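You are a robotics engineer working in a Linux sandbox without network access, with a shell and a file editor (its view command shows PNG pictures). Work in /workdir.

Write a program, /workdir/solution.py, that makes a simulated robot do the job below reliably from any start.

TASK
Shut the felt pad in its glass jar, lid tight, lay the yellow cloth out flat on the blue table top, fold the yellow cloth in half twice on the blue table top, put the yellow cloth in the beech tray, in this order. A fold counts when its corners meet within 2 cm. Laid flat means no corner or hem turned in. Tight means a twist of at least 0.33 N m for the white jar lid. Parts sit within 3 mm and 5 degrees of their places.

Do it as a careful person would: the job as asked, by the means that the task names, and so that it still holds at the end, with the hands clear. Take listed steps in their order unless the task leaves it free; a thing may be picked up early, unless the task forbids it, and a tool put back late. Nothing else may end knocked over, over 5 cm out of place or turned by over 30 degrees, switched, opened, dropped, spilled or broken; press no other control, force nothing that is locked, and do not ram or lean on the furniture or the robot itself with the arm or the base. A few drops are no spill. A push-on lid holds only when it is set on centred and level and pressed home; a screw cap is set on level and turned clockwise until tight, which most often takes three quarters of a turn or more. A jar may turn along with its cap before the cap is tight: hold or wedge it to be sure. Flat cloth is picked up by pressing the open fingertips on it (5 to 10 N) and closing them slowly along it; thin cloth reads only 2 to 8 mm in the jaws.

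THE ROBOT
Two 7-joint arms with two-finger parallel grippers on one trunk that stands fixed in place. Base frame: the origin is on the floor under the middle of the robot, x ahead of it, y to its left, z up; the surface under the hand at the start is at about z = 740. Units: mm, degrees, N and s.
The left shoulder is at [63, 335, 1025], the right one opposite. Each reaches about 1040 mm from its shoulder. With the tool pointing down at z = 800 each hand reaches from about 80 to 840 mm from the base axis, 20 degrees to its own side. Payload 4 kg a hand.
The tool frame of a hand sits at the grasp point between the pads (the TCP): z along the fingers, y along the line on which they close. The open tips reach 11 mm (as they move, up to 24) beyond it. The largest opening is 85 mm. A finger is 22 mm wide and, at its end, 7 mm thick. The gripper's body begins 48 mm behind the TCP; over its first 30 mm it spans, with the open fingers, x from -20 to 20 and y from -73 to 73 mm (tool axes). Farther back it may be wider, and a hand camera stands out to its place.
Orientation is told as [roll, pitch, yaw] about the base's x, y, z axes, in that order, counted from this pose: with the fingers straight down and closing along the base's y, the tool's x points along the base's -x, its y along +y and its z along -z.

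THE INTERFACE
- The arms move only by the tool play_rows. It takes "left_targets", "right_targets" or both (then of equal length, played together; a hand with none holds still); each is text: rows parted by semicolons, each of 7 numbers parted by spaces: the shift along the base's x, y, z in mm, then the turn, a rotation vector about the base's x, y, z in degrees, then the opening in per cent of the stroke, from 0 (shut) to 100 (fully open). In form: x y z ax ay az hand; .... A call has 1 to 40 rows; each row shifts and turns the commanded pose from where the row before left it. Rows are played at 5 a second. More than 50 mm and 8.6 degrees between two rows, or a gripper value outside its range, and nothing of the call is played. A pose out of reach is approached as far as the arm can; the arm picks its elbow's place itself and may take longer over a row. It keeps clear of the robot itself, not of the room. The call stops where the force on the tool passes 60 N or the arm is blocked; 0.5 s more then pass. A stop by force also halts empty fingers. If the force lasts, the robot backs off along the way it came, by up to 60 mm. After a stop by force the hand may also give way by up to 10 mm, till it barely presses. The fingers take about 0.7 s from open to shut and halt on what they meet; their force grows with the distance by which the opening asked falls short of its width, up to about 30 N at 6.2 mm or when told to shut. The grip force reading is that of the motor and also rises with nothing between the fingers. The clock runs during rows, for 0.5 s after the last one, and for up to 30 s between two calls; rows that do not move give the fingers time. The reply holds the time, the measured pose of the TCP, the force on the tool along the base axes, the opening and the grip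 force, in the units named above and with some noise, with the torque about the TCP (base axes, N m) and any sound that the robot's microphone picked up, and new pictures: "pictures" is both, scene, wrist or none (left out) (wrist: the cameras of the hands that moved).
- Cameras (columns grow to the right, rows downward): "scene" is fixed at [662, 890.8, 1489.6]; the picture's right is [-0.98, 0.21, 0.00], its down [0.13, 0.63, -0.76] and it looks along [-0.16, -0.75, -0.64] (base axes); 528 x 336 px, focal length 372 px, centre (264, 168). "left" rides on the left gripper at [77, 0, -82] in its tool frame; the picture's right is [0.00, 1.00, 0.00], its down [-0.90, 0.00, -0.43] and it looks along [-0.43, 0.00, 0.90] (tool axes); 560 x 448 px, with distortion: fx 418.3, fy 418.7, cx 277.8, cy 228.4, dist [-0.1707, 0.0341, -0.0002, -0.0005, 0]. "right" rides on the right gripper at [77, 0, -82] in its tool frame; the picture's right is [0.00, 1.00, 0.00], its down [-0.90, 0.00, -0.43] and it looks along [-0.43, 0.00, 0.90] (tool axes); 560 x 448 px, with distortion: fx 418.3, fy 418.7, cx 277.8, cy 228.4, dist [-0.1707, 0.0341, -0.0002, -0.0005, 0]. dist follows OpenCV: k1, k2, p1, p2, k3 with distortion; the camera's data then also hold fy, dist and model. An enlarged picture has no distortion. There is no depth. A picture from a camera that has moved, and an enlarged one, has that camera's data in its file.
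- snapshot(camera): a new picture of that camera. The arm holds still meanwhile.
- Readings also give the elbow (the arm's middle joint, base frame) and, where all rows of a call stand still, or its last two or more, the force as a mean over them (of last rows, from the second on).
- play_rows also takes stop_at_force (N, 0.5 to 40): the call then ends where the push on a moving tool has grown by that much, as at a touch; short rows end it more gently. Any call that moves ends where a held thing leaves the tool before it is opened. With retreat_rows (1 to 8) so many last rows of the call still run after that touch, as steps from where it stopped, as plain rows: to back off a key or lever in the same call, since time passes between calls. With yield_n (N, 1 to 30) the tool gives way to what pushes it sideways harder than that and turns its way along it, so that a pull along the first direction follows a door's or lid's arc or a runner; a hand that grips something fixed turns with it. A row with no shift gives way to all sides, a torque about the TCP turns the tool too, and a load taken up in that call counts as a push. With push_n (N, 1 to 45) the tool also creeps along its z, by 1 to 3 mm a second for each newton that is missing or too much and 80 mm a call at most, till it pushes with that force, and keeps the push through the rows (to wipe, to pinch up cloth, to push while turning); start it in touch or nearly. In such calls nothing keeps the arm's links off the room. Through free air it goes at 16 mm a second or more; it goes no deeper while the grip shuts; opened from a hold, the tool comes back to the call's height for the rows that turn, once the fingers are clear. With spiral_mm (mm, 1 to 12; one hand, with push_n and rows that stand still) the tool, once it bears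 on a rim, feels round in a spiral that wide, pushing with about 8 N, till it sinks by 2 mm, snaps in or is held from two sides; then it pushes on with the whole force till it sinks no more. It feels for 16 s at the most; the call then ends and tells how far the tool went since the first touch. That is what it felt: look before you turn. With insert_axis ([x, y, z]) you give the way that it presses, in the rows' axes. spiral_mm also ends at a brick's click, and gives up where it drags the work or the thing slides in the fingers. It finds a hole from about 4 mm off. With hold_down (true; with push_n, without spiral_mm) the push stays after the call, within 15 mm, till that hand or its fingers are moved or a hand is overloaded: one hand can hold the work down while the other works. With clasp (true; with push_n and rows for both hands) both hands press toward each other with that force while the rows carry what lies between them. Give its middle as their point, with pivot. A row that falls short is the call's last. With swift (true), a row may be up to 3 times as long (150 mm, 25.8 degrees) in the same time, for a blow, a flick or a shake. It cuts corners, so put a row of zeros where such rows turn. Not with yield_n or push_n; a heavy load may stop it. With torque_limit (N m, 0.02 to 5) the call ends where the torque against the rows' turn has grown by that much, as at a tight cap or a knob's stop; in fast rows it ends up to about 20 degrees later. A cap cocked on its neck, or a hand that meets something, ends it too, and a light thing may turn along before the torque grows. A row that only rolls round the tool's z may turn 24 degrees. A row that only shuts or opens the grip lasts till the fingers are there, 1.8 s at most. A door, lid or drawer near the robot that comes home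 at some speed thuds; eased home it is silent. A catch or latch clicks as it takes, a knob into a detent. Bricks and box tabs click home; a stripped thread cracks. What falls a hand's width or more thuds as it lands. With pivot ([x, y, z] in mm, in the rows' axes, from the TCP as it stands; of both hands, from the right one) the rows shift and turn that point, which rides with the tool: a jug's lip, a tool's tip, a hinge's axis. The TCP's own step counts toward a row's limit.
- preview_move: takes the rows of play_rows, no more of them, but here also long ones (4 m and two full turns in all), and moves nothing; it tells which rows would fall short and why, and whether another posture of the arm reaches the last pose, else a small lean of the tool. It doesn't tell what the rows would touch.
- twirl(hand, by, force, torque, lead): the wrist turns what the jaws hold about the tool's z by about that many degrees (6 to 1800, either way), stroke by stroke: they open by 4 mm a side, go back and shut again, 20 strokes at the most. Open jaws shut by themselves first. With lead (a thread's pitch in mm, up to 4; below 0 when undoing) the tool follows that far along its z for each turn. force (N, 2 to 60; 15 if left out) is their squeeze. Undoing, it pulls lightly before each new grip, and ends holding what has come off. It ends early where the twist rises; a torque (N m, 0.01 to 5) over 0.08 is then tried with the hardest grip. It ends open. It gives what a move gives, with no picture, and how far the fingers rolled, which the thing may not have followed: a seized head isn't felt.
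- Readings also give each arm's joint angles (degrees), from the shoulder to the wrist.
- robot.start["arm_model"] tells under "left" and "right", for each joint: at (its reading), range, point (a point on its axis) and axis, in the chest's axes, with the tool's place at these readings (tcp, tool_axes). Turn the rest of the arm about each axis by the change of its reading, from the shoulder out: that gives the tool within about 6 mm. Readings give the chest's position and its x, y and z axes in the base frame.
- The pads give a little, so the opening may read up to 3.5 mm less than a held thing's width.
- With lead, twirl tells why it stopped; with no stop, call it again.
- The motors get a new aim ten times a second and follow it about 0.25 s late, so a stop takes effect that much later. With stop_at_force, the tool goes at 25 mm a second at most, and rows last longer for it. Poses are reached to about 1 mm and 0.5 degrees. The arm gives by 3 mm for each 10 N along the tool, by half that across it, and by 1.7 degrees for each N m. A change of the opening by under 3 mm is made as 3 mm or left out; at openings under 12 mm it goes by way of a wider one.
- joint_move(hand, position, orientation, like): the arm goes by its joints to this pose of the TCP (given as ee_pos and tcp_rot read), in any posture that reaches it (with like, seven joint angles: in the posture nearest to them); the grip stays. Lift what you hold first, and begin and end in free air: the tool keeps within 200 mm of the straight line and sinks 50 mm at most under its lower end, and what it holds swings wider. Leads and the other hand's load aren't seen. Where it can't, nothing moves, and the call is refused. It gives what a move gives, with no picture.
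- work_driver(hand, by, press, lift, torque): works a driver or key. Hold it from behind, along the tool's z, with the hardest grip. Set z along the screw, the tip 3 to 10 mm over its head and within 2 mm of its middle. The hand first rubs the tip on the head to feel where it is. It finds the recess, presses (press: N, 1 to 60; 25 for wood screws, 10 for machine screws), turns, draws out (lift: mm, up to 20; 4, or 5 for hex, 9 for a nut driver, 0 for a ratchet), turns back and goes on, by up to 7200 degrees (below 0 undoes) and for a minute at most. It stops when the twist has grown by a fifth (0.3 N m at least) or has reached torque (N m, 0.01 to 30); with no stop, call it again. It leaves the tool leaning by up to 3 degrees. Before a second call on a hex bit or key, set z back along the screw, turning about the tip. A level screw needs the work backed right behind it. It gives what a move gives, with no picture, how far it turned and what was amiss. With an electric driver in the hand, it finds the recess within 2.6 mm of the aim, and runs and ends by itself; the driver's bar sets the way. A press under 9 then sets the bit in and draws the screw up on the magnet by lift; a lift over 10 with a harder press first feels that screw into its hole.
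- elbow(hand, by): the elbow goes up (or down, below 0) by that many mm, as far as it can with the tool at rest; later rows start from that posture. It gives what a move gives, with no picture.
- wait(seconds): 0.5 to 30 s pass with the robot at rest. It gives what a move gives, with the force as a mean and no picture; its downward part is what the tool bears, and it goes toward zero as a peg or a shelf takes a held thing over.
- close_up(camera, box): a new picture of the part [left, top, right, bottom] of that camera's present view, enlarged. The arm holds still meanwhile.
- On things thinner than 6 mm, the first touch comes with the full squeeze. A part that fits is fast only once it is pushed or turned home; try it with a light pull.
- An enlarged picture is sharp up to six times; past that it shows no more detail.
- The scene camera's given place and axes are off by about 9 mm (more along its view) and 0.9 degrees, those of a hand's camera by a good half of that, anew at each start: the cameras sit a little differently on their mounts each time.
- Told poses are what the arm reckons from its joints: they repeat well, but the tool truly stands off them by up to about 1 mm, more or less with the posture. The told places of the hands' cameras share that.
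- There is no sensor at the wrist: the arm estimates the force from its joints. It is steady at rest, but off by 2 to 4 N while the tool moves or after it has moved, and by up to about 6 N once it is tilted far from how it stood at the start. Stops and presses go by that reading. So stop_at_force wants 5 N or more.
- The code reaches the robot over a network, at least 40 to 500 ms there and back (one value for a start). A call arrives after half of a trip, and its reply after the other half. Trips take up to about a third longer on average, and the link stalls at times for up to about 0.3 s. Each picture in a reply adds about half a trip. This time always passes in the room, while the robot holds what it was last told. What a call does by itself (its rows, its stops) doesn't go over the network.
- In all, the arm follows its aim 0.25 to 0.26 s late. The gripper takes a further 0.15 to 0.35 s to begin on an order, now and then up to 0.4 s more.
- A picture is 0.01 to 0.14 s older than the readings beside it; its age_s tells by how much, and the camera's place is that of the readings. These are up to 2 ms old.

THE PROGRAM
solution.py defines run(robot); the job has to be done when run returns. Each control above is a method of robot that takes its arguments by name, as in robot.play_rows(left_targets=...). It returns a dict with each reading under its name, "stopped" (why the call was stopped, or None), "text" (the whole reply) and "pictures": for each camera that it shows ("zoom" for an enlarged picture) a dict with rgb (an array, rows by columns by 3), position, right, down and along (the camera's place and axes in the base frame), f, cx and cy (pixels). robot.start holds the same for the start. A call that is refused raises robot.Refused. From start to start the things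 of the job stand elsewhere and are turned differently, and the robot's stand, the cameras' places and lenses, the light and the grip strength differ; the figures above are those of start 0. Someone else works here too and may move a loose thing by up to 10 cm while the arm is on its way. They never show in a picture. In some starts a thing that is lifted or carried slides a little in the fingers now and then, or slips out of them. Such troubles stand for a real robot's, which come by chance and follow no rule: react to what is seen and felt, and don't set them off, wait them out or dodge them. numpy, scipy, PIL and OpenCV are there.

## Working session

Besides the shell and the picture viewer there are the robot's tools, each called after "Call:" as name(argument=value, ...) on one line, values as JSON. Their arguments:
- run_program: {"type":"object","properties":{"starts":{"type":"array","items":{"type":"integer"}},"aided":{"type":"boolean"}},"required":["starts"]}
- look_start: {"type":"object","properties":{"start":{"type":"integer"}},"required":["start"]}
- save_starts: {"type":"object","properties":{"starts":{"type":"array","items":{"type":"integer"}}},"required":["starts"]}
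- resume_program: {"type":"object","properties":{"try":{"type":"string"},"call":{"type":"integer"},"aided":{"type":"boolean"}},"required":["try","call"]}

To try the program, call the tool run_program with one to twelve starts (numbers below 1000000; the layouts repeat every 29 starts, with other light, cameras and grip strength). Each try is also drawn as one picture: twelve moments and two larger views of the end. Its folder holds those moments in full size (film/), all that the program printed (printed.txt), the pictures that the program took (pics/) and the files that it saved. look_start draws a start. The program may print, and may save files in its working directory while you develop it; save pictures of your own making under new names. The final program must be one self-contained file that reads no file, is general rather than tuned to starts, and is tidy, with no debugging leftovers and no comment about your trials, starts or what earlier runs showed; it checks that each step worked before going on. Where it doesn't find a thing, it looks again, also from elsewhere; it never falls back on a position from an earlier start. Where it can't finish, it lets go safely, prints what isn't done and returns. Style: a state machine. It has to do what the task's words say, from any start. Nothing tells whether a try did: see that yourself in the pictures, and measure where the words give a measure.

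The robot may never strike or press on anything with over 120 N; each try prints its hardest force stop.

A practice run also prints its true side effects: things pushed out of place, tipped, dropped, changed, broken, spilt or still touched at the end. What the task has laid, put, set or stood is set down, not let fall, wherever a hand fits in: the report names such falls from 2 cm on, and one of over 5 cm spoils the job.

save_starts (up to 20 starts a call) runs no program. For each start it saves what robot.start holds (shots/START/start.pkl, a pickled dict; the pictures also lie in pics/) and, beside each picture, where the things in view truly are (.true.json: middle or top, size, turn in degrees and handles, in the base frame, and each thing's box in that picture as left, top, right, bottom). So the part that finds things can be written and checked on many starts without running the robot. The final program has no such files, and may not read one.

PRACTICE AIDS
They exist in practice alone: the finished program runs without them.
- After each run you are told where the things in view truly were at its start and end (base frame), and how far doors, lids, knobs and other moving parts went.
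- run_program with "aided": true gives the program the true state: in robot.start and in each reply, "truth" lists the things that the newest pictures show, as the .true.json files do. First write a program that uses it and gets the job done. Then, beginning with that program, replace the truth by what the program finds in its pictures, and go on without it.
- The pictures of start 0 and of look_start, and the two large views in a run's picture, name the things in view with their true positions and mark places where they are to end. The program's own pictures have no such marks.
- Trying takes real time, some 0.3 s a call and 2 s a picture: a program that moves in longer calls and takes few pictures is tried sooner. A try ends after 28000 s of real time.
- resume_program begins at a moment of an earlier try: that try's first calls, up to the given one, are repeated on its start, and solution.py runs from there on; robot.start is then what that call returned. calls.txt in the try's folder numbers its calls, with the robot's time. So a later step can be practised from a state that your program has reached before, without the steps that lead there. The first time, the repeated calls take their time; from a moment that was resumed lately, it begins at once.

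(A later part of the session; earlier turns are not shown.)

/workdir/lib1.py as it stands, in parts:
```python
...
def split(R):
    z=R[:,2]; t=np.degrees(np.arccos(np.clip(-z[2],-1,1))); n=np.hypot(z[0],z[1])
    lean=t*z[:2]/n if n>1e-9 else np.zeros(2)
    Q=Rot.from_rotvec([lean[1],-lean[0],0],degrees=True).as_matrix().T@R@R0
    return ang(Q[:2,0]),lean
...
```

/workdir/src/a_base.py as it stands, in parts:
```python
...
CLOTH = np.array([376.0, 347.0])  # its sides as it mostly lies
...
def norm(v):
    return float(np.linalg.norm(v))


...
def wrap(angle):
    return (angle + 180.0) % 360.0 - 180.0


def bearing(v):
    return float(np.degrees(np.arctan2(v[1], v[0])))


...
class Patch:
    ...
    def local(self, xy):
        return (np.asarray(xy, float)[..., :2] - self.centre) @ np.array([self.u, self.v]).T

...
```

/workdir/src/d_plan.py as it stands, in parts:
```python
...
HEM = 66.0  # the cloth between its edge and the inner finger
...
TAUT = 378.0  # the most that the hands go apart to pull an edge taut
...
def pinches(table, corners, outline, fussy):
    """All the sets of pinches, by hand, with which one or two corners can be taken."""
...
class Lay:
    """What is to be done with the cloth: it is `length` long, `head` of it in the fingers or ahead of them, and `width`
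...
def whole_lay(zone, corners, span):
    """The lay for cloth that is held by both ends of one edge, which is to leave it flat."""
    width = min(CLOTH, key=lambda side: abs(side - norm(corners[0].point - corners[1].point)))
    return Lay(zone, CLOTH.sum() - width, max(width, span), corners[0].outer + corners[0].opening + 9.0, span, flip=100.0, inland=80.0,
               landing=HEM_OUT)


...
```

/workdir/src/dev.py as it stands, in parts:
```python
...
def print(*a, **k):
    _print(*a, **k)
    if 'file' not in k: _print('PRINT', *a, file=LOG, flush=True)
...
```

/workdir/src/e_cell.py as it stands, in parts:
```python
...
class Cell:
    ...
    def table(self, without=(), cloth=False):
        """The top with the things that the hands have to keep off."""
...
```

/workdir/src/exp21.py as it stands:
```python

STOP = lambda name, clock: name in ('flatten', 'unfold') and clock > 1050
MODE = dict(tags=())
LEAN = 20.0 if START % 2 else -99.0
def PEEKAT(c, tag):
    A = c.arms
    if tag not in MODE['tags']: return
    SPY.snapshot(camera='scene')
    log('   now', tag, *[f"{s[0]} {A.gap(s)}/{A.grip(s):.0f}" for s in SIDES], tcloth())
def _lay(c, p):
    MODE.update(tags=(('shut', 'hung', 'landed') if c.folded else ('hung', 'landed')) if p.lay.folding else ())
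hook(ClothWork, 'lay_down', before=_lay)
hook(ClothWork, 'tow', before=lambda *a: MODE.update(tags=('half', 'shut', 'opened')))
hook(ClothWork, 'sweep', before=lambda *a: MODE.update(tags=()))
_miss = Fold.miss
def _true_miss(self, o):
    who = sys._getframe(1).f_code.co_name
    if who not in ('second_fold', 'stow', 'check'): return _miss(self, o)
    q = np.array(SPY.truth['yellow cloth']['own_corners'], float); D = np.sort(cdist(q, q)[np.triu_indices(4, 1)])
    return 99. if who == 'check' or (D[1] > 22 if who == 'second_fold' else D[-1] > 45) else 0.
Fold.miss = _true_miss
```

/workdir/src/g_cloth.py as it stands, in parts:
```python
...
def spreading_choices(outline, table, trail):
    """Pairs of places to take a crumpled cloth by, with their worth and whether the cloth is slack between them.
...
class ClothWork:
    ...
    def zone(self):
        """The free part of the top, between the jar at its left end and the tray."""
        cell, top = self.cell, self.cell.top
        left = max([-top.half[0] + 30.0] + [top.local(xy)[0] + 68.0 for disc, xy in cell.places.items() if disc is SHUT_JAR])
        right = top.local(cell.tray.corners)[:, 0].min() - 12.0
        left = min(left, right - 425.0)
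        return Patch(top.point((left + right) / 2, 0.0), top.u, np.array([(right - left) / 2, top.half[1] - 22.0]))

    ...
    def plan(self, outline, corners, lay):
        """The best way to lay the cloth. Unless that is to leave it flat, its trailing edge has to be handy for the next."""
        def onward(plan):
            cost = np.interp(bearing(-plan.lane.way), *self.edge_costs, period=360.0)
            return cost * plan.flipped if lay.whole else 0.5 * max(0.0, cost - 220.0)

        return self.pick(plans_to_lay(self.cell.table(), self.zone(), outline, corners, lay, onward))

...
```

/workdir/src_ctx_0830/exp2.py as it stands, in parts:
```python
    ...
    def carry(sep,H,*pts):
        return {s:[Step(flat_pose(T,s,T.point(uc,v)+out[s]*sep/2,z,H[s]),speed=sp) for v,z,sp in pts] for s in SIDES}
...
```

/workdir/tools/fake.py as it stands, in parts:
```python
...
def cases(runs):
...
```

```bash
cd /workdir; cat > tools/why.py <<'E'
import sys
A=sys.argv[1:]; sys.argv=['x']; exec(open('/workdir/tools/fake.py').read().split("if __name__")[0])
ims=[]
for name,r,state,job,O,R in cases(A):
    if state!='flatten': continue
    c=job.cloth; T=job.cell.table(); Z=c.zone()
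    print(name,r['n'],f'{O.share:.2f}')
    for worth,corners,slack in sorted(spreading_choices(O,T,c.trail),key=lambda x:-x[0])[:4]:
        apart=norm(corners[0].point-corners[1].point); whole=apart>CLOTH[1]-(60. if O.share>.55 else 28.) and not slack
        P=pinches(T,corners,O,1.)
        lay=whole_lay(Z,corners,TAUT) if whole else Lay(Z,CLOTH[0],min(max(apart,370*slack)+70,390),HEM,370*slack,.3 if slack else 1.)
        p=c.plan(O,corners,lay)
        print(f'    {worth:.1f}',[T.local(x.point).astype(int).tolist() for x in corners],'slack' if slack else 'whole' if whole else 'part',f'{apart:.0f} pinches {len(P)}',p and f'cost {p.cost:.0f} t{p.carry.turn:.0f}{"f"*p.flipped} w{wrap(bearing(p.lane.way)-bearing(T.u)):.0f}')
E
tools/b.sh dev.py exp21.py >/dev/null; time python tools/why.py 076_start184 076_start189 2>&1 | cut -c1-120
```

```text
076_start184 136 0.26
    0.8 [[82, -80], [1, 97]] slack 196 pinches 4 cost 199 t-27f w-180
    0.8 [[82, -80], [-198, 50]] slack 310 pinches 4 cost 185 t-56 w-180
    0.7 [[1, 97], [-198, 50]] slack 205 pinches 0 None
    0.6 [[69, -49], [-198, 50]] slack 286 pinches 4 cost 199 t-57 w-180
076_start184 162 0.44
    3.6 [[-101, -34], [-349, 173]] whole 324 pinches 0 None
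    2.9 [[-101, -34], [-293, 159]] part 273 pinches 0 None
    2.7 [[-101, -34], [-268, -183]] part 223 pinches 4 cost 267 t32f w-180
    2.6 [[-349, 173], [-331, -205]] whole 380 pinches 4 cost 329 t-1 w-180
076_start184 184 0.38
    1.5 [[-380, -35], [-180, -10]] part 202 pinches 0 None
    1.5 [[-380, -35], [-364, -235]] part 200 pinches 0 None
    1.1 [[-205, -201], [-89, -33]] slack 204 pinches 4 cost 190 t36f w-180
    1.0 [[-89, -33], [-380, -35]] slack 291 pinches 0 None
076_start184 210 0.65
    2.1 [[-57, 79], [-21, -195]] part 277 pinches 4 cost 166 t-8f w-180
    1.8 [[-57, 79], [-243, 58]] part 187 pinches 0 None
    1.1 [[-57, 79], [-300, 32]] slack 247 pinches 0 None
    0.8 [[-57, 79], [-324, -188]] slack 378 pinches 0 None
076_start184 232 0.61
    2.5 [[-32, -221], [-12, -5]] part 217 pinches 4 cost 163 t5f w-180
    2.2 [[-32, -221], [-181, -192]] part 152 pinches 8 cost 192 t-78 w-180
    2.1 [[-15, 69], [-163, 89]] part 149 pinches 0 None
    1.5 [[-32, -221], [-15, 69]] slack 291 pinches 4 cost 153 t-3f w-180
076_start184 255 0.55
    2.4 [[-248, 111], [-283, -184]] part 298 pinches 4 cost 206 t10 w-180
    2.3 [[-5, 99], [-176, 111]] part 172 pinches 0 None
    1.5 [[-74, -177], [-5, 99]] slack 285 pinches 4 cost 158 t6f w-180
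    1.5 [[-283, -184], [-119, -170]] part 165 pinches 7 cost 214 t-93 w-180
076_start184 278 0.71
    3.3 [[-332, 117], [-327, -215]] whole 333 pinches 4 cost 332 t4 w-180
    1.7 [[-188, 218], [-32, -14]] part 280 pinches 0 None
    1.6 [[-327, -215], [-79, -140]] part 259 pinches 4 cost 241 t-100 w-180
    1.4 [[-332, 117], [-344, -180]] whole 299 pinches 0 None
076_start184 308 0.63
    0.6 [[-81, -49], [-287, -206]] part 258 pinches 8 cost 302 t-115 w-180
    0.5 [[-81, -49], [-368, 138]] slack 343 pinches 2 cost 207 t-46f w-180
    0.5 [[-81, -49], [-346, 211]] slack 371 pinches 2 cost 215 t-31f w-180
    0.5 [[-80, -26], [-368, 138]] slack 333 pinches 0 None
076_start184 331 0.55
    2.5 [[-27, 81], [-209, 79]] part 182 pinches 0 None
    1.4 [[-39, -93], [-27, 81]] slack 176 pinches 4 cost 160 t8f w-180
    1.1 [[-27, 81], [-271, 77]] slack 244 pinches 0 None
    1.0 [[-93, -142], [-27, 81]] slack 233 pinches 4 cost 162 t9f w-180
076_start184 350 0.55
    2.2 [[-24, 84], [-221, 79]] part 198 pinches 0 None
    1.0 [[-24, 84], [-276, 76]] slack 252 pinches 0 None
    0.9 [[-83, -142], [-24, 84]] slack 235 pinches 4 cost 178 t21f w-180
    0.9 [[-37, -84], [-276, 76]] slack 288 pinches 4 cost 184 t-48f w-180
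076_start184 377 0.47
    3.7 [[-32, -41], [-337, 14]] part 310 pinches 4 cost 247 t-83f w-180
    2.5 [[-32, -41], [-251, 21]] part 227 pinches 4 cost 236 t-76f w-180
    1.2 [[-32, -41], [-337, 14]] slack 310 pinches 4 cost 187 t-76f w-180
    0.9 [[-32, -41], [-314, 25]] slack 290 pinches 4 cost 190 t-80f w-180
076_start184 397 0.28
    1.3 [[-194, -150], [-40, -46]] slack 186 pinches 8 cost 185 t-111 w-180
    1.3 [[-40, -46], [-367, -32]] slack 327 pinches 4 cost 198 t-84 w-180
    1.0 [[-40, -46], [-266, 26]] slack 237 pinches 4 cost 194 t-76f w-180
    0.8 [[-194, -150], [-367, -32]] slack 210 pinches 4 cost 207 t-64 w-180
076_start184 425 0.75
    4.2 [[-35, -213], [-64, 78]] whole 293 pinches 4 cost 222 t-5 w0
    3.2 [[-64, 78], [-376, 24]] whole 316 pinches 0 None
    2.9 [[-35, -213], [-309, -237]] part 275 pinches 8 cost 197 t-94 w-180
    2.8 [[-35, -213], [-48, 26]] part 240 pinches 4 cost 162 t-3f w-180
076_start189 114 0.19
    0.7 [[43, 46], [-59, -104]] slack 183 pinches 4 cost 135 t7f w-180
    0.5 [[43, 46], [-128, 80]] slack 175 pinches 0 None
    0.5 [[66, -102], [-128, 80]] slack 268 pinches 4 cost 153 t-40 w-180
    0.5 [[66, -102], [-19, 76]] slack 199 pinches 4 cost 159 t-26f w-180
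076_start189 139 0.38
    2.7 [[-297, 165], [-348, -172]] whole 342 pinches 0 None
    1.4 [[-132, -51], [-247, 164]] slack 245 pinches 0 None
    1.3 [[-165, -110], [-247, 164]] slack 287 pinches 4 cost 155 t-15f w-180
    1.3 [[-297, 165], [-365, -112]] part 286 pinches 0 None
076_start189 166 0.34
    3.9 [[-287, -203], [25, -224]] part 314 pinches 8 cost 178 t-84 w-180
    2.9 [[-16, -49], [-301, -134]] part 297 pinches 8 cost 237 t79 w-180
    1.6 [[25, -224], [-16, -49]] slack 180 pinches 6 cost 136 t-14f w-180
    1.2 [[25, -224], [-287, -203]] slack 314 pinches 8 cost 133 t-76 w-180
076_start189 189 0.41
    3.0 [[-360, 155], [-336, -167]] whole 324 pinches 2 cost 313 t-3 w-180
    1.2 [[-104, -45], [-336, -167]] slack 262 pinches 2 cost 175 t52f w-180
    1.1 [[-104, -45], [-360, 155]] slack 325 pinches 0 None
    1.0 [[-104, -45], [-350, -131]] slack 260 pinches 0 None
076_start189 220 0.44
    4.1 [[-368, -194], [-96, -33]] part 317 pinches 4 cost 248 t51f w-180
    3.0 [[-96, -33], [-338, 183]] whole 325 pinches 0 None
    2.8 [[-338, 183], [-368, -194]] whole 380 pinches 4 cost 333 t10 w-180
    2.7 [[-340, 129], [-368, -194]] whole 326 pinches 4 cost 311 t8 w-180
076_start189 243 0.38
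    2.9 [[-326, -143], [-33, -200]] part 298 pinches 6 cost 164 t-79 w-180
    2.2 [[-40, -4], [-205, -8]] part 166 pinches 0 None
    1.1 [[-40, -4], [-326, -143]] slack 318 pinches 0 None
    1.1 [[-40, -4], [-305, -26]] slack 266 pinches 0 None
076_start189 266 0.43
    2.6 [[-380, 84], [-293, -200]] part 299 pinches 4 cost 147 t-16 w-180
    2.1 [[-357, 113], [-293, -200]] whole 320 pinches 4 cost 275 t-12 w-180
    1.3 [[-97, -34], [-255, 147]] slack 241 pinches 0 None
    1.2 [[-97, -34], [-380, 84]] slack 307 pinches 0 None
076_start189 287 0.47
    2.5 [[-109, -113], [-155, 55]] part 175 pinches 4 cost 145 t-15f w-180
    2.5 [[-109, -113], [-269, -170]] part 170 pinches 8 cost 222 t-99 w-180
    1.3 [[-315, -196], [-109, -113]] slack 222 pinches 8 cost 166 t-101 w-180
    1.1 [[-109, -113], [-351, 94]] slack 319 pinches 4 cost 161 t-34f w-180
076_start189 311 0.59
    3.9 [[26, 59], [-269, 69]] whole 297 pinches 0 None
    2.7 [[26, 59], [-203, 79]] part 231 pinches 0 None
    2.5 [[26, 59], [12, -116]] part 177 pinches 4 cost 139 t5f w-180
    1.9 [[0, -210], [16, -40]] part 171 pinches 8 cost 134 t6f w-180
076_start189 335 0.56
    2.5 [[16, 6], [-185, 2]] part 201 pinches 0 None
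    1.5 [[-271, 2], [-76, 10]] part 196 pinches 0 None
    1.2 [[16, 6], [-271, 2]] slack 288 pinches 0 None
    0.6 [[18, -46], [-271, 2]] slack 294 pinches 4 cost 165 t-86f w-180
076_start189 358 0.50
    3.3 [[-257, -234], [26, -96]] part 316 pinches 8 cost 182 t-111 w-180
    2.5 [[26, -96], [-108, 38]] part 191 pinches 4 cost 144 t-45f w-180
    1.3 [[26, -96], [-355, -175]] slack 390 pinches 4 cost 135 t-105 w-180
    1.0 [[26, -96], [-283, 19]] slack 331 pinches 4 cost 153 t-71f w-180
076_start189 381 0.49
    3.0 [[-321, 130], [-351, -187]] whole 320 pinches 0 None
    2.6 [[-351, -187], [-68, -32]] whole 323 pinches 4 cost 418 t-108 w-180
    2.6 [[-305, 155], [-351, -187]] whole 346 pinches 0 None
    2.5 [[-351, -187], [-82, -73]] part 292 pinches 4 cost 241 t-104 w-180
076_start189 411 0.39
    2.9 [[-142, -65], [-344, 180]] part 318 pinches 0 None
    0.6 [[-143, -22], [-344, 180]] slack 285 pinches 0 None
    0.6 [[-142, -65], [-344, 180]] slack 318 pinches 2 cost 178 t-32f w-180
    0.6 [[-169, 23], [-344, 180]] slack 235 pinches 0 None
real	1m49.582s
user	1m43.001s
sys	0m6.739s
```

```bash
cd /workdir; W=215 C=7 python tools/show.py 076_start184 076_start189
```

```text
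(no output)
```

View /workdir/out/m.png

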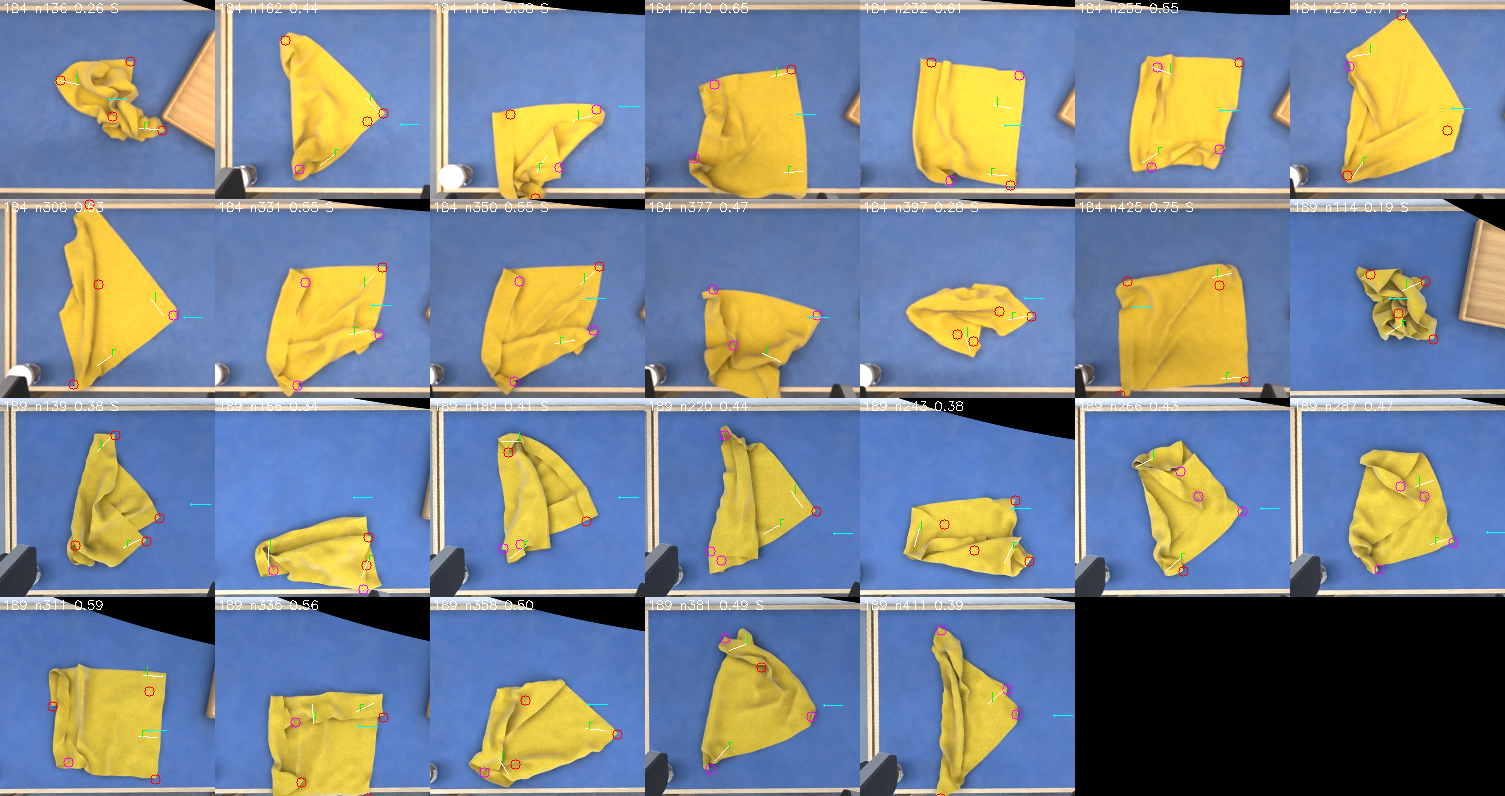

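```bash
cd /workdir; for r in 076_start200 076_start195 076_start193 074_start150 074_start148 074_start147 069_start122; do echo == $r; awk '/^STATE/{st=$2} st=="second_fold"&&/set_on|press<|gather<|clamp<|squeeze<| now |follow<lay/' runs/$r/log.txt | sed -E 's/ +/ /g; s/open [0-9.]+ top.*//; s/Mz[-0-9.]+//g; s/\[[0-9]+\] [0-9.]+s //; s/\|([lr]) \[ ?[-0-9.]+ [-0-9.]+ ([0-9.]+) ?\] h[-0-9]+/|\1 z\2/g' | cut -c1-175 | head -9; done 2>&1; grep -n "PRESS" runs/074_start150/solution.py runs/069_start122/solution.py| head
```

```text
== 076_start200
33r travel<set_on |l z825.7 l[16 0] F[-0.2 0.5 1.5]  gap 78.5/0 |r z823.3 l[0 0] F[ 1.6 -0.7 -0.5]  gap 78.5/0
2r set_on<pinch |l z769.3 l[16 0] F[0.4 0.7 2.5]  gap 78.5/0 |r z767.4 l[0 0] F[1.1 0.4 0.6]  gap 78.5/0
9r press<gather {'push_n': 17.5} |l z757.9 l[16 0] F[ 0.3 0.4 15.3]  gap 78.5/6 |r z756.5 l[1 1] F[ 2.5 0. 11.5]  gap 72.8/0
4r press<gather {'push_n': 17.5} |l z754.7 l[16 -1] F[ 1.5 -0.3 15.5]  gap 79.6/6 |r z752.7 l[1 1] F[ 0.6 0.1 15.4]  gap 80.1/8
8r gather<pinch {'push_n': 18.5} |l z750.7 l[17 0] F[ 3.6 1. 18.2]  gap 64.5/13 |r z744.5 l[1 0] F[-3. -0.9 16.5]  gap 63.2/14
4r clamp<pinch {'push_n': 18.5} |l z750.7 l[17 0] F[ 3.5 1.1 18.1]  gap 64.5/13 |r z730.3 l[0 0] F[-3. -1.5 18.6]  gap 75.9/6
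5r squeeze<clamp {'push_n': 18.5} |l z731.9 l[16 0] F[ 5.4 -0.5 18. ]  gap 80.3/6 |r z727. l[0 0] F[-3. -2.4 18.5]  gap 85.3/8
5r squeeze<clamp {'push_n': 18.5} |l z729.3 l[16 0] F[ 4.1 1.2 14. ]  gap 85.3/6 |r z726.1 l[0 0] F[-2.9 -2.4 18.5]  gap 87.1/9
4r squeeze<clamp |l z730.8 l[16 0] F[ 5.5 -2.2 16.4]  gap 81.1/6 |r z730.6 l[1 0] F[ 1.7 0.5 20.9]  gap 75.1/5
== 076_start195
33r travel<set_on |l z823.7 l[0 0] F[-1.5 0.3 1.5]  gap 78.5/0 |r z828.8 l[24 0] F[1.8 0. 0.5]  gap 78.5/0
2r set_on<pinch |l z766.2 l[0 0] F[-0.8 -1.1 0.7]  gap 78.5/0 |r z769.4 l[24 0] F[ 1. -0.4 0.2]  gap 78.5/0
9r press<gather {'push_n': 15.7} |l z754.3 l[0 0] F[-2.9 1.9 15.9]  gap 79.9/6 |r z757.4 l[24 0] F[ 0.8 -2.8 15.9]  gap 79.9/7
8r gather<pinch {'push_n': 16.7} |l z765.7 l[1 0] F[-1.5 2.6 23.8]  gap 16.8/4 |r z767.6 l[24 0] F[ 0.5 -1.9 21.6]  gap 15.6/11
4r clamp<pinch {'push_n': 16.7} |l z765.9 l[0 0] F[-1.3 -0.2 17. ]  gap 3.1/37 |r z767.7 l[24 0] F[ 1.4 -1.8 15.6]  gap 13.2/35
 now shut l 3.1/37 r 13.2/35 
6r follow<lay_down |l z972.3 l[0 0] F[0.6 1.4 0.3]  gap 3.1/38 |r z975.7 l[23 0] F[0.8 0.7 0.2]  gap 12.7/33
9r follow<lay_down |l z983.2 l[0 0] F[ 0.1 -0.9 0.4]  gap 3.1/38 |r z982.5 l[24 24] F[ 0.7 -0.9 -0.9]  gap 12.7/34
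 now hung l 3.1/38 r 12.7/33 
== 076_start193
20r travel<set_on |l z828.3 l[24 0] F[-1.1 1.5 -0.3]  gap 78.1/0 |r z824.9 l[0 0] F[0.7 0.4 0. ]  gap 78.4/0
2r set_on<pinch |l z769.6 l[24 0] F[-0.5 1.1 0.5]  gap 78.1/0 |r z766.5 l[0 0] F[ 0.2 1. -0.5]  gap 78.4/0
9r press<gather {'push_n': 15.5} |l z757.4 l[24 0] F[-0.1 0.2 14.6]  gap 79.5/7 |r z755.1 l[0 0] F[-1.9 -1.4 16.3]  gap 78.8/6
8r gather<pinch {'push_n': 16.5} |l z768.3 l[25 -1] F[ 1.6 -2.3 18.2]  gap 14.1/3 |r z766. l[0 1] F[-1.7 -0.6 18.9]  gap 15.2/6
4r clamp<pinch {'push_n': 16.5} |l z768.3 l[25 -1] F[ 1.6 -2.4 16.2]  gap 5.9/9 |r z766.2 l[0 0] F[-1.6 -2.7 17. ]  gap 4.1/45
5r squeeze<clamp {'push_n': 16.5} |l z768.3 l[25 0] F[ 3. -0.2 15.1]  gap 3.7/45
 now shut l 3.7/45 r 4.1/45 
9r follow<lay_down |l z977.4 l[ 17 -17] F[ 1.2 -1.9 -0.7]  gap 3.3/45 |r z971.6 l[0 0] F[-1.7 1.8 1.5]  gap 3.7/44
9r follow<lay_down |l z985. l[ 17 -17] F[-0.3 -0.9 -0.1]  gap 3.3/45 |r z979. l[17 17] F[-1.1 2.5 -0.6]  gap 3.7/45
== 074_start150
32r travel<set_on |l z824.1 l[0 0] F[-1.7 0.8 2.1]  gap 78.3/0 |r z825.9 l[8 0] F[-0.2 -0.5 1.1]  gap 78.0/0
2r set_on<pinch |l z766.6 l[0 0] F[0.5 1.2 1.8]  gap 78.3/0 |r z768.5 l[8 0] F[-1.3 0.1 1.5]  gap 78.0/0
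9r press<gather {'push_n': 16.8} |l z754.5 l[0 0] F[-4.3 2.2 17.5]  gap 79.9/6 |r z756.7 l[8 0] F[-0.5 -1.5 16.9]  gap 80.7/7
8r gather<pinch {'push_n': 17.8} |l z766. l[0 0] F[-2.2 1.6 25.3]  gap 15.1/4 |r z768.3 l[8 0] F[ 0.9 -2.8 21.1]  gap 12.4/4
4r clamp<pinch {'push_n': 17.8} |l z766. l[0 0] F[-1.8 1.1 17.4]  gap 6.8/20 |r z768.1 l[8 0] F[ 1.5 -2.4 17.4]  gap 5.1/18
 now shut l 6.8/20 r 5.1/18 
7r follow<lay_down |l z959.4 l[0 0] F[-1.5 2.1 0.9]  gap 6.5/20 |r z963.3 l[23 0] F[1.6 1.6 0.1]  gap 5.1/18
12r follow<lay_down |l z972.2 l[0 0] F[-2.3 -0.1 0.6]  gap 6.5/20 |r z963.6 l[ 1 48] F[0.2 0.6 0.7]  gap 4.9/18
 now hung l 6.5/19 r 4.9/18 
== 074_start148
19r travel<set_on |l z827.9 l[24 0] F[-0.8 0.7 1.1]  gap 78.0/0 |r z825.6 l[0 0] F[-0.8 -1.2 1.1]  gap 78.4/0
2r set_on<pinch |l z770. l[24 0] F[0. 0.5 0.9]  gap 78.0/0 |r z765.8 l[0 0] F[ 1.1 -0.1 1.3]  gap 78.4/0
9r press<gather {'push_n': 16.3} |l z757.2 l[24 0] F[-2.1 2.5 16.6]  gap 79.6/7 |r z755.2 l[1 0] F[-4.8 -1.3 16.7]  gap 80.0/7
8r gather<pinch {'push_n': 17.3} |l z767.9 l[25 0] F[-0.8 1.3 19.4]  gap 15.2/9 |r z766.4 l[1 0] F[-2.4 -3.2 19.4]  gap 15.6/22
4r clamp<pinch {'push_n': 17.3} |l z768.1 l[24 0] F[ 0.9 1.7 16.5]  gap 12.4/42 |r z766.4 l[1 0] F[-1.1 -1.7 17.7]  gap 13.6/45
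 now shut l 12.4/42 r 13.6/45 
7r follow<lay_down |l z961.4 l[23 0] F[ 1.8 -1.2 -1.6]  gap 11.6/39 |r z956.4 l[-1 24] F[-1.4 -1. 1.3]  gap 12.8/41
8r follow<lay_down |l z975.3 l[24 0] F[ 0.3 -0.4 0.6]  gap 11.6/38 |r z965.1 l[24 36] F[ 0.5 -0.1 0.2]  gap 12.8/41
 now hung l 11.6/39 r 12.8/41 
== 074_start147
33r travel<set_on |l z823.9 l[0 0] F[ 2.2 0.5 -0.7]  gap 78.4/0 |r z827.2 l[24 0] F[-0.3 -1.6 -0.1]  gap 78.4/0
2r set_on<pinch |l z766. l[0 0] F[ 0.4 -0.6 -0.1]  gap 78.4/0 |r z769.8 l[24 0] F[ 0.3 -3. 0.4]  gap 78.4/0
9r press<gather {'push_n': 15.4} |l z754.9 l[0 0] F[-3. 1. 14.9]  gap 79.9/6 |r z756.5 l[25 0] F[-3.6 -6.2 15.7]  gap 79.9/6
8r gather<pinch {'push_n': 16.4} |l z766.2 l[1 0] F[-0.7 -0.3 19.9]  gap 14.1/5 |r z767.2 l[25 0] F[-0.2 -5.2 17.4]  gap 14.1/2
4r clamp<pinch {'push_n': 16.4} |l z766.3 l[1 0] F[ 1.6 -1.7 16.1]  gap 4.4/12 |r z767. l[25 0] F[-0.4 -6.3 17.4]  gap 4.1/8
5r squeeze<clamp {'push_n': 16.4} |l z766.2 l[1 0] F[ 0.7 -2.7 16.5]  gap 3.7/41 |r z767. l[25 0] F[-1.1 -5.9 16.5]  gap 2.2/41
 now shut l 3.7/41 r 2.2/41 
20r travel<set_on |l z829. l[40 0] F[ 1.3 -0.9 2.1]  gap 78.1/0 |r z827.5 l[16 0] F[-1.6 -1.9 -0.4]  gap 78.4/0
2r set_on<pinch |l z770.3 l[40 0] F[2. 0. 1.7]  gap 78.1/0 |r z769.1 l[16 0] F[-0.6 -2.4 -2. ]  gap 78.4/0
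== 069_start122
runs/074_start150/solution.py:1587:PRESS = 15.0
runs/074_start150/solution.py:1773:        push = self.gather(holds, PRESS if corner.layered else 8.0)
runs/069_start122/solution.py:1573:STAGES, WIDE, LEAN, PRESS = 2, 78.0, 38.0, 15.0
runs/069_start122/solution.py:1766:                push = self.gather(loose if stage else holds, PRESS)
runs/069_start122/solution.py:1774:            self.clamp(holds, self.gather(holds, PRESS))
```

```bash
cd /workdir; for r in 043_start59 062_start105 062_start95 062_start88 062_start112 068_start122 068_start119 069_start122; do echo == $r; grep -n "^WIDE\|^STAGES\|more = at\|shifted(more" runs/$r/solution.py | cut -c1-170; awk '/^STATE/{st=$2} (st=="second_fold"||st=="")&&/set_on|press<|gather<|clamp<|squeeze<|pinch<lay|follow<lay/' runs/$r/log.txt | sed -E 's/ +/ /g; s/open [0-9.]+ top.*//; s/Mz[-0-9.]+//g; s/\[[0-9]+\] [0-9.]+s //; s/\|([lr]) \[ ?[-0-9.]+ +[-0-9.]+ ([0-9.]+) ?\] h[-0-9]+/|\1 z\2/g; s/F\[ ?[-0-9.]+ [-0-9.]+ /F[/g' | cut -c1-150 | sed -n '2,9p'; done 2>&1; sed -n 1755,1780p runs/069_start122/solution.py
```

```text
== 043_start59
9r press<pinch {'push_n': 8.0} |l z764.5 l[0 0] F[7.9]  gap 50.8/1
12r pinch<lay_down {'push_n': 8.0} |l z767.7 l[0 0] F[8.1]  gap 4.9/5
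4r pinch<lay_down |l z767.9 l[0 0] F[2.1]  gap 4.9/6
7r pinch<lay_down |l z817.1 l[0 0] F[2.3]  gap 4.9/6 |r z775.4 l[24 1] F[0.6]  gap 60.5/0
6r pinch<lay_down |r z775.5 l[24 1] F[1. ]  gap 3.6/21
6r follow<lay_down |l z986.4 l[ 0 -12] F[0.3]  gap 4.9/5 |r z988.5 l[12 0] F[0.1]  gap 3.6/21
7r follow<lay_down |l z988.1 l[0 0] F[1.5]  gap 4.9/6 |r z985.3 l[ 0 24] F[0.4]  gap 3.6/21
14r follow<lay_down |l z797.7 l[0 0] F[1.1]  gap 4.9/5 |r z799.9 l[24 0] F[0.8]  gap 3.6/21
== 062_start105
2r set_on<pinch |l z774. l[0 0] F[0.1]  gap 50.0/0 |r z775.9 l[40 0] F[-4.1]  gap 50.4/0
6r pinch<lay_down |r z770.6 l[40 0] F[-4.1]  gap 78.0/0
9r press<gather {'push_n': 8.0} |l z764.8 l[0 0] F[7.5]  gap 50.4/1 |r z758.1 l[41 0] F[8.1]  gap 79.7/5
8r gather<pinch {'push_n': 9.0} |l z768.1 l[1 0] F[10.1]  gap 12.5/3 |r z766.3 l[41 1] F[13.6]  gap 12.7/31
6r clamp<pinch |l z768.2 l[0 0] F[2.7]  gap 4.8/8
4r squeeze<clamp |l z769.2 l[0 0] F[0.6]  gap 3.2/38
2r pinch<lay_down |l z783.4 l[0 0] F[-0.7]  gap 3.2/38
6r pinch<lay_down |r z760.2 l[40 0] F[-3.3]  gap 78.4/0
== 062_start95
2r set_on<pinch |l z773.5 l[0 0] F[0.2]  gap 49.9/0 |r z775.9 l[40 1] F[0.4]  gap 49.9/0
6r pinch<lay_down |r z770.7 l[40 1] F[-0.1]  gap 78.4/0
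9r press<gather {'push_n': 8.0} |l z763.1 l[0 0] F[8. ]  gap 49.9/0 |r z759.9 l[40 1] F[6.8]  gap 79.1/2
8r gather<pinch {'push_n': 9.0} |l z766.4 l[0 0] F[7.5]  gap 12.9/3 |r z767.2 l[41 1] F[13.9]  gap 21.6/3
6r clamp<pinch |l z766.8 l[0 0] F[1.9]  gap 2.1/11
4r squeeze<clamp |l z767.5 l[0 0] F[-0.7]  gap 2.1/35
2r pinch<lay_down |l z781.6 l[0 0] F[-0.5]  gap 2.1/35
6r pinch<lay_down |r z767.6 l[40 1] F[1.7]  gap 78.0/0
== 062_start88
2r set_on<pinch |l z775.7 l[40 1] F[-1. ]  gap 50.2/0 |r z773.4 l[0 0] F[1.2]  gap 50.2/0
6r pinch<lay_down |l z770.5 l[40 1] F[-2.5]  gap 78.7/0
9r press<gather {'push_n': 8.0} |l z759.4 l[40 1] F[8.4]  gap 77.9/3 |r z763.8 l[0 0] F[7.7]  gap 50.5/0
8r gather<pinch {'push_n': 9.0} |l z767.3 l[41 0] F[11.6]  gap 15.6/6 |r z767.2 l[0 0] F[8.3]  gap 14.4/2
6r clamp<pinch |r z767.1 l[0 0] F[3.4]  gap 3.4/23
2r pinch<lay_down |r z779.9 l[0 0] F[1.2]  gap 3.4/23
6r pinch<lay_down |l z767.6 l[40 1] F[-1. ]  gap 78.7/0
9r press<gather {'push_n': 8.0} |l z760.2 l[40 0] F[8. ]  gap 77.9/3
== 062_start112
2r set_on<pinch |l z773.8 l[0 0] F[2.8]  gap 50.5/0 |r z776.6 l[40 1] F[3.7]  gap 50.2/0
6r pinch<lay_down |r z770.9 l[40 1] F[3.2]  gap 78.3/0
9r press<gather {'push_n': 8.0} |l z762.6 l[0 0] F[8.7]  gap 50.9/1 |r z759.9 l[40 1] F[4.8]  gap 78.3/0
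4r press<gather {'push_n': 8.0} |l z762.7 l[0 0] F[8.4]  gap 50.9/1 |r z758.5 l[40 1] F[7.9]  gap 78.7/1
8r gather<pinch {'push_n': 9.0} |l z766.4 l[1 0] F[9.7]  gap 12.5/3 |r z766.3 l[41 1] F[8.7]  gap 14.4/6
6r clamp<pinch |l z766.2 l[0 0] F[3.3]  gap 5.3/10
4r squeeze<clamp |l z766.8 l[0 0] F[1.1]  gap 2.7/43
2r pinch<lay_down |l z781.2 l[0 0] F[0.3]  gap 2.7/43
== 068_start122
1573:STAGES, WIDE, LEAN, PRESS = 2, 78.0, 38.0, 15.0
1978:        more = at(turned(-way, -turn), 0.0) * (2.0 if self.folded else 3.0)
1979:        plan.carry.holds = {side: hold.shifted(more) for side, hold in plan.carry.holds.items()}
2r set_on<pinch |l z775.8 l[40 0] F[2.1]  gap 50.4/0 |r z773.4 l[0 0] F[1.3]  gap 50.0/0
6r pinch<lay_down |l z771.1 l[40 0] F[2.5]  gap 78.4/0
9r press<gather {'push_n': 17.5} |l z757.8 l[40 0] F[17.5]  gap 80.4/5 |r z762.3 l[0 0] F[18.5]  gap 51.7/4
8r gather<pinch {'push_n': 18.5} |l z766.2 l[41 0] F[19.7]  gap 16.0/7 |r z765.9 l[0 0] F[17.9]  gap 12.7/3
6r clamp<pinch |r z765.7 l[0 0] F[12.5]  gap 6.0/5
4r squeeze<clamp |r z765.9 l[0 0] F[10.3]  gap 3.2/21
2r pinch<lay_down |r z771.1 l[0 0] F[0.4]  gap 3.2/20
6r pinch<lay_down |l z761.4 l[40 0] F[2.1]  gap 78.4/0
== 068_start119
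1573:STAGES, WIDE, LEAN, PRESS = 2, 78.0, 38.0, 15.0
1978:        more = at(turned(-way, -turn), 0.0) * (2.0 if self.folded else 3.0)
1979:        plan.carry.holds = {side: hold.shifted(more) for side, hold in plan.carry.holds.items()}
2r set_on<pinch |l z772.9 l[0 0] F[1.3]  gap 50.0/0 |r z775.4 l[40 0] F[2.4]  gap 50.3/0
6r pinch<lay_down |r z769.9 l[40 0] F[1.8]  gap 78.8/0
9r press<gather {'push_n': 16.8} |l z762.6 l[0 0] F[17.7]  gap 52.2/4 |r z760.5 l[41 1] F[18.6]  gap 71.0/2
8r gather<pinch {'push_n': 17.8} |l z766.5 l[1 0] F[18.6]  gap 13.3/4 |r z767.3 l[41 2] F[22. ]  gap 14.1/3
6r clamp<pinch |l z766.5 l[1 0] F[12.5]  gap 3.7/25
2r pinch<lay_down |l z770. l[0 0] F[-0.9]  gap 3.7/25
6r pinch<lay_down |r z762.4 l[40 0] F[3.3]  gap 78.1/0
9r press<gather {'push_n': 18.3} |r z758.3 l[40 1] F[18.6]  gap 80.7/6
== 069_start122
1573:STAGES, WIDE, LEAN, PRESS = 2, 78.0, 38.0, 15.0
1978:        more = at(turned(-way, -turn), 0.0) * (2.0 if self.folded else 3.0)
1979:        plan.carry.holds = {side: hold.shifted(more) for side, hold in plan.carry.holds.items()}
2r set_on<pinch |l z775.8 l[40 0] F[1.9]  gap 50.4/0 |r z773.3 l[0 0] F[1.4]  gap 50.0/0
6r pinch<lay_down |l z770.6 l[40 0] F[1.6]  gap 78.4/0
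9r press<gather {'push_n': 16.6} |l z757.7 l[40 0] F[17. ]  gap 80.8/5 |r z762.1 l[0 0] F[16.9]  gap 51.9/4
8r gather<pinch {'push_n': 17.6} |l z766.4 l[41 -1] F[20.7]  gap 16.0/9 |r z765.9 l[1 1] F[16.5]  gap 12.0/1
6r clamp<pinch |r z766. l[1 0] F[10.8]  gap 6.0/8
4r squeeze<clamp |r z765.9 l[0 0] F[8. ]  gap 3.2/21
2r pinch<lay_down |r z772.8 l[0 0] F[-0.1]  gap 3.2/21
6r pinch<lay_down |l z760.9 l[40 0] F[2.2]  gap 78.0/0
        so there the ridge is first gathered up into a tall loop, which is then clamped at its foot."""
        arms = self.arms
        loose = {side: hold for side, hold in holds.items() if hold.loose}
        firm = [side for side in holds if side not in loose]
        self.set_on(holds, PINCH)
        if loose:
            for stage in range(STAGES):
                for side in loose:
                    above = arms.pose(side).raised(15.0 * bool(stage))
                    wide = above.shifted(above.axes[:, 2] * (tip_length(arms.asked[side]) - tip_length(WIDE)))
                    arms.play({side: [Step(above, speed=80.0), Step(wide, WIDE, rows=4, ramp=True), Step(rows=1)]})
                push = self.gather(loose if stage else holds, PRESS)
                if not stage:
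                    self.clamp(firm)
                rise = (WIDE - (14.0 if stage else PINCH)) / 2
                arms.play({other: [Step(arms.pose(other).raised(rise), speed=50.0)] for other in firm})
            self.clamp(loose, push)
            self.squeeze(firm)
        elif any(hold.roll for hold in holds.values()):
            self.clamp(holds, self.gather(holds, PRESS))
        else:
            self.gather(holds)
            self.clamp(holds)
        self.deeper = 0.0 if self.holds_all(holds) else (self.deeper + 5.0) % 15.0
        if not self.holds_all(holds):
            self.release({side: -hold.closing for side, hold in holds.items()})
```

```bash
cd /workdir; awk '/    def pinch\(self, holds/,/    def follow/' runs/043_start59/solution.py; grep -n -A8 "^def middle_line" runs/043_start59/solution.py; awk '/^STATE/{st=$2} (st=="second_fold")&&/set_on|press<|gather<|clamp<|squeeze<|pinch<lay|follow<lay|travel<pinch/' runs/043_start59/log.txt runs/043_start66/log.txt | sed -E 's/ +/ /g; s/open [0-9.]+ top.*//; s/Mz[-0-9.]+//g; s/\[[0-9]+\] [0-9.]+s //; s/\|([lr]) \[ ?[-0-9.]+ +[-0-9.]+ ([0-9.]+) ?\] h[-0-9]+/|\1 z\2/g; s/F\[ ?[-0-9.]+ [-0-9.]+ /F[/g' | cut -c1-150 | head -24
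```

```text
    def pinch(self, holds):
        """Presses the open fingertips on the cloth and closes them along it. That gets only the upper one of two loose
        layers, so a hand at such an edge waits till the other has raised both into a tent, and then shuts on that."""
        arms = self.arms
        if not self.cell.travel({side: hold.raised(70.0) for side, hold in holds.items()}, PINCH):
            raise Trouble("the hands can't get to the cloth")
        arms.go({side: [Step(hold.raised(12.0), speed=150.0)] for side, hold in holds.items()}, tolerance=12.0)
        pressing = {side: hold for side, hold in holds.items() if not hold.loose}
        self.press(pressing)
        arms.play({side: [Step(hold.gathered(arms.pose(side), 14.0), 14.0, rows=6, ramp=True), Step(gap=0.0, rows=6)]
                   for side, hold in pressing.items()}, push_n=8.0, insert_axis=DOWN)
        arms.play({side: [Step(arms.pose(side).raised(5.0)), Step(rows=3)] for side in pressing})
        PEEKAT(self, 'pinched')
        for side in holds.keys() - pressing.keys():
            other = OTHER[side]
            arms.play({other: [Step(arms.pose(other).raised(TENT), speed=60.0), Step(rows=2)],
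                       side: [Step(holds[side].raised(HOVER), 60.0)]})
            PEEKAT(self, 'tent')
            arms.play({side: [Step(gap=20.0, rows=2, ramp=True), Step(gap=0.0, rows=4)]})
            PEEKAT(self, 'shut')
        if not self.holds_all(holds):
            self.release({side: -hold.closing for side, hold in holds.items()})
            raise Trouble("the fingers caught no cloth")

    def holds_all(self, holds):
        return all(self.arms.gap(side) > 1.2 for side in holds)

    def follow(self, route, speed, pictures="none"):
925:def middle_line(corners, k, crease=None):
926-    """The two ends of the line that halves the k-th side of a rectangle and the opposite one, to be pinched astride.
927-    If the cloth has a crease toward some way, its layers are loose at the other end."""
928-    ends = [(corners[i] + corners[(i + 1) % 4]) / 2 for i in (k, (k + 2) % 4)]
929-    along = unit(ends[1] - ends[0])
930-    return [Corner(end, way, left_of(along), inset=11.0, outer=-PINCH / 2, exact=True, loose=crease is not None and way @ crease > 0.0)
931-            for end, way in zip(ends, (along, -along))]
932-
933-
33r travel<pinch |l z829.4 l[0 0] F[1.4]  gap 50.4/0 |r z833.3 l[24 1] F[0.7]  gap 50.4/0
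2r pinch<lay_down |l z773.6 l[0 0] F[1.3]  gap 50.4/0 |r z775.9 l[24 0] F[0.6]  gap 50.4/0
9r press<pinch {'push_n': 8.0} |l z764.5 l[0 0] F[7.9]  gap 50.8/1
12r pinch<lay_down {'push_n': 8.0} |l z767.7 l[0 0] F[8.1]  gap 4.9/5
4r pinch<lay_down |l z767.9 l[0 0] F[2.1]  gap 4.9/6
7r pinch<lay_down |l z817.1 l[0 0] F[2.3]  gap 4.9/6 |r z775.4 l[24 1] F[0.6]  gap 60.5/0
6r pinch<lay_down |r z775.5 l[24 1] F[1. ]  gap 3.6/21
6r follow<lay_down |l z986.4 l[ 0 -12] F[0.3]  gap 4.9/5 |r z988.5 l[12 0] F[0.1]  gap 3.6/21
7r follow<lay_down |l z988.1 l[0 0] F[1.5]  gap 4.9/6 |r z985.3 l[ 0 24] F[0.4]  gap 3.6/21
14r follow<lay_down |l z797.7 l[0 0] F[1.1]  gap 4.9/5 |r z799.9 l[24 0] F[0.8]  gap 3.6/21
4r follow<lay_down |l z770.7 l[0 0] F[4.7]  gap 4.3/21 |r z775.8 l[12 1] F[9.7]  gap 5.2/20
33r travel<pinch |l z832.7 l[0 0] F[1.2]  gap 50.4/0 |r z834. l[24 1] F[0.3]  gap 50.4/0
2r pinch<lay_down |l z774.2 l[0 0] F[1.3]  gap 50.4/0 |r z776.2 l[24 0] F[1.1]  gap 50.4/0
9r press<pinch {'push_n': 8.0} |l z764.5 l[0 0] F[7.7]  gap 50.8/1
12r pinch<lay_down {'push_n': 8.0} |l z767.7 l[0 0] F[7.8]  gap 5.6/4
4r pinch<lay_down |l z768. l[0 0] F[4.3]  gap 5.6/3
7r pinch<lay_down |l z817.3 l[0 0] F[1.7]  gap 5.6/3 |r z775.3 l[24 0] F[1. ]  gap 60.5/0
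6r pinch<lay_down |r z774.9 l[24 1] F[0.2]  gap 5.9/21
6r follow<lay_down |l z985.7 l[ 0 -12] F[1.9]  gap 5.2/3 |r z987.8 l[12 0] F[-0.8]  gap 5.9/21
7r follow<lay_down |l z986.6 l[0 0] F[0.7]  gap 5.2/4 |r z984.1 l[ 0 24] F[0.9]  gap 5.6/20
13r follow<lay_down |l z797.6 l[0 0] F[2.1]  gap 5.6/4 |r z800.1 l[24 0] F[0.8]  gap 5.6/21
3r follow<lay_down |l z771.2 l[0 0] F[3.3]  gap 4.0/21 |r z772.2 l[12 0] F[3.7]  gap 5.9/21
20r travel<pinch |l z831.1 l[0 0] F[1.3]  gap 50.6/0 |r z833.7 l[24 0] F[0.6]  gap 50.6/0
2r pinch<lay_down |l z773.6 l[0 0] F[0.8]  gap 50.6/0 |r z776.5 l[24 0] F[1.5]  gap 50.6/0
```

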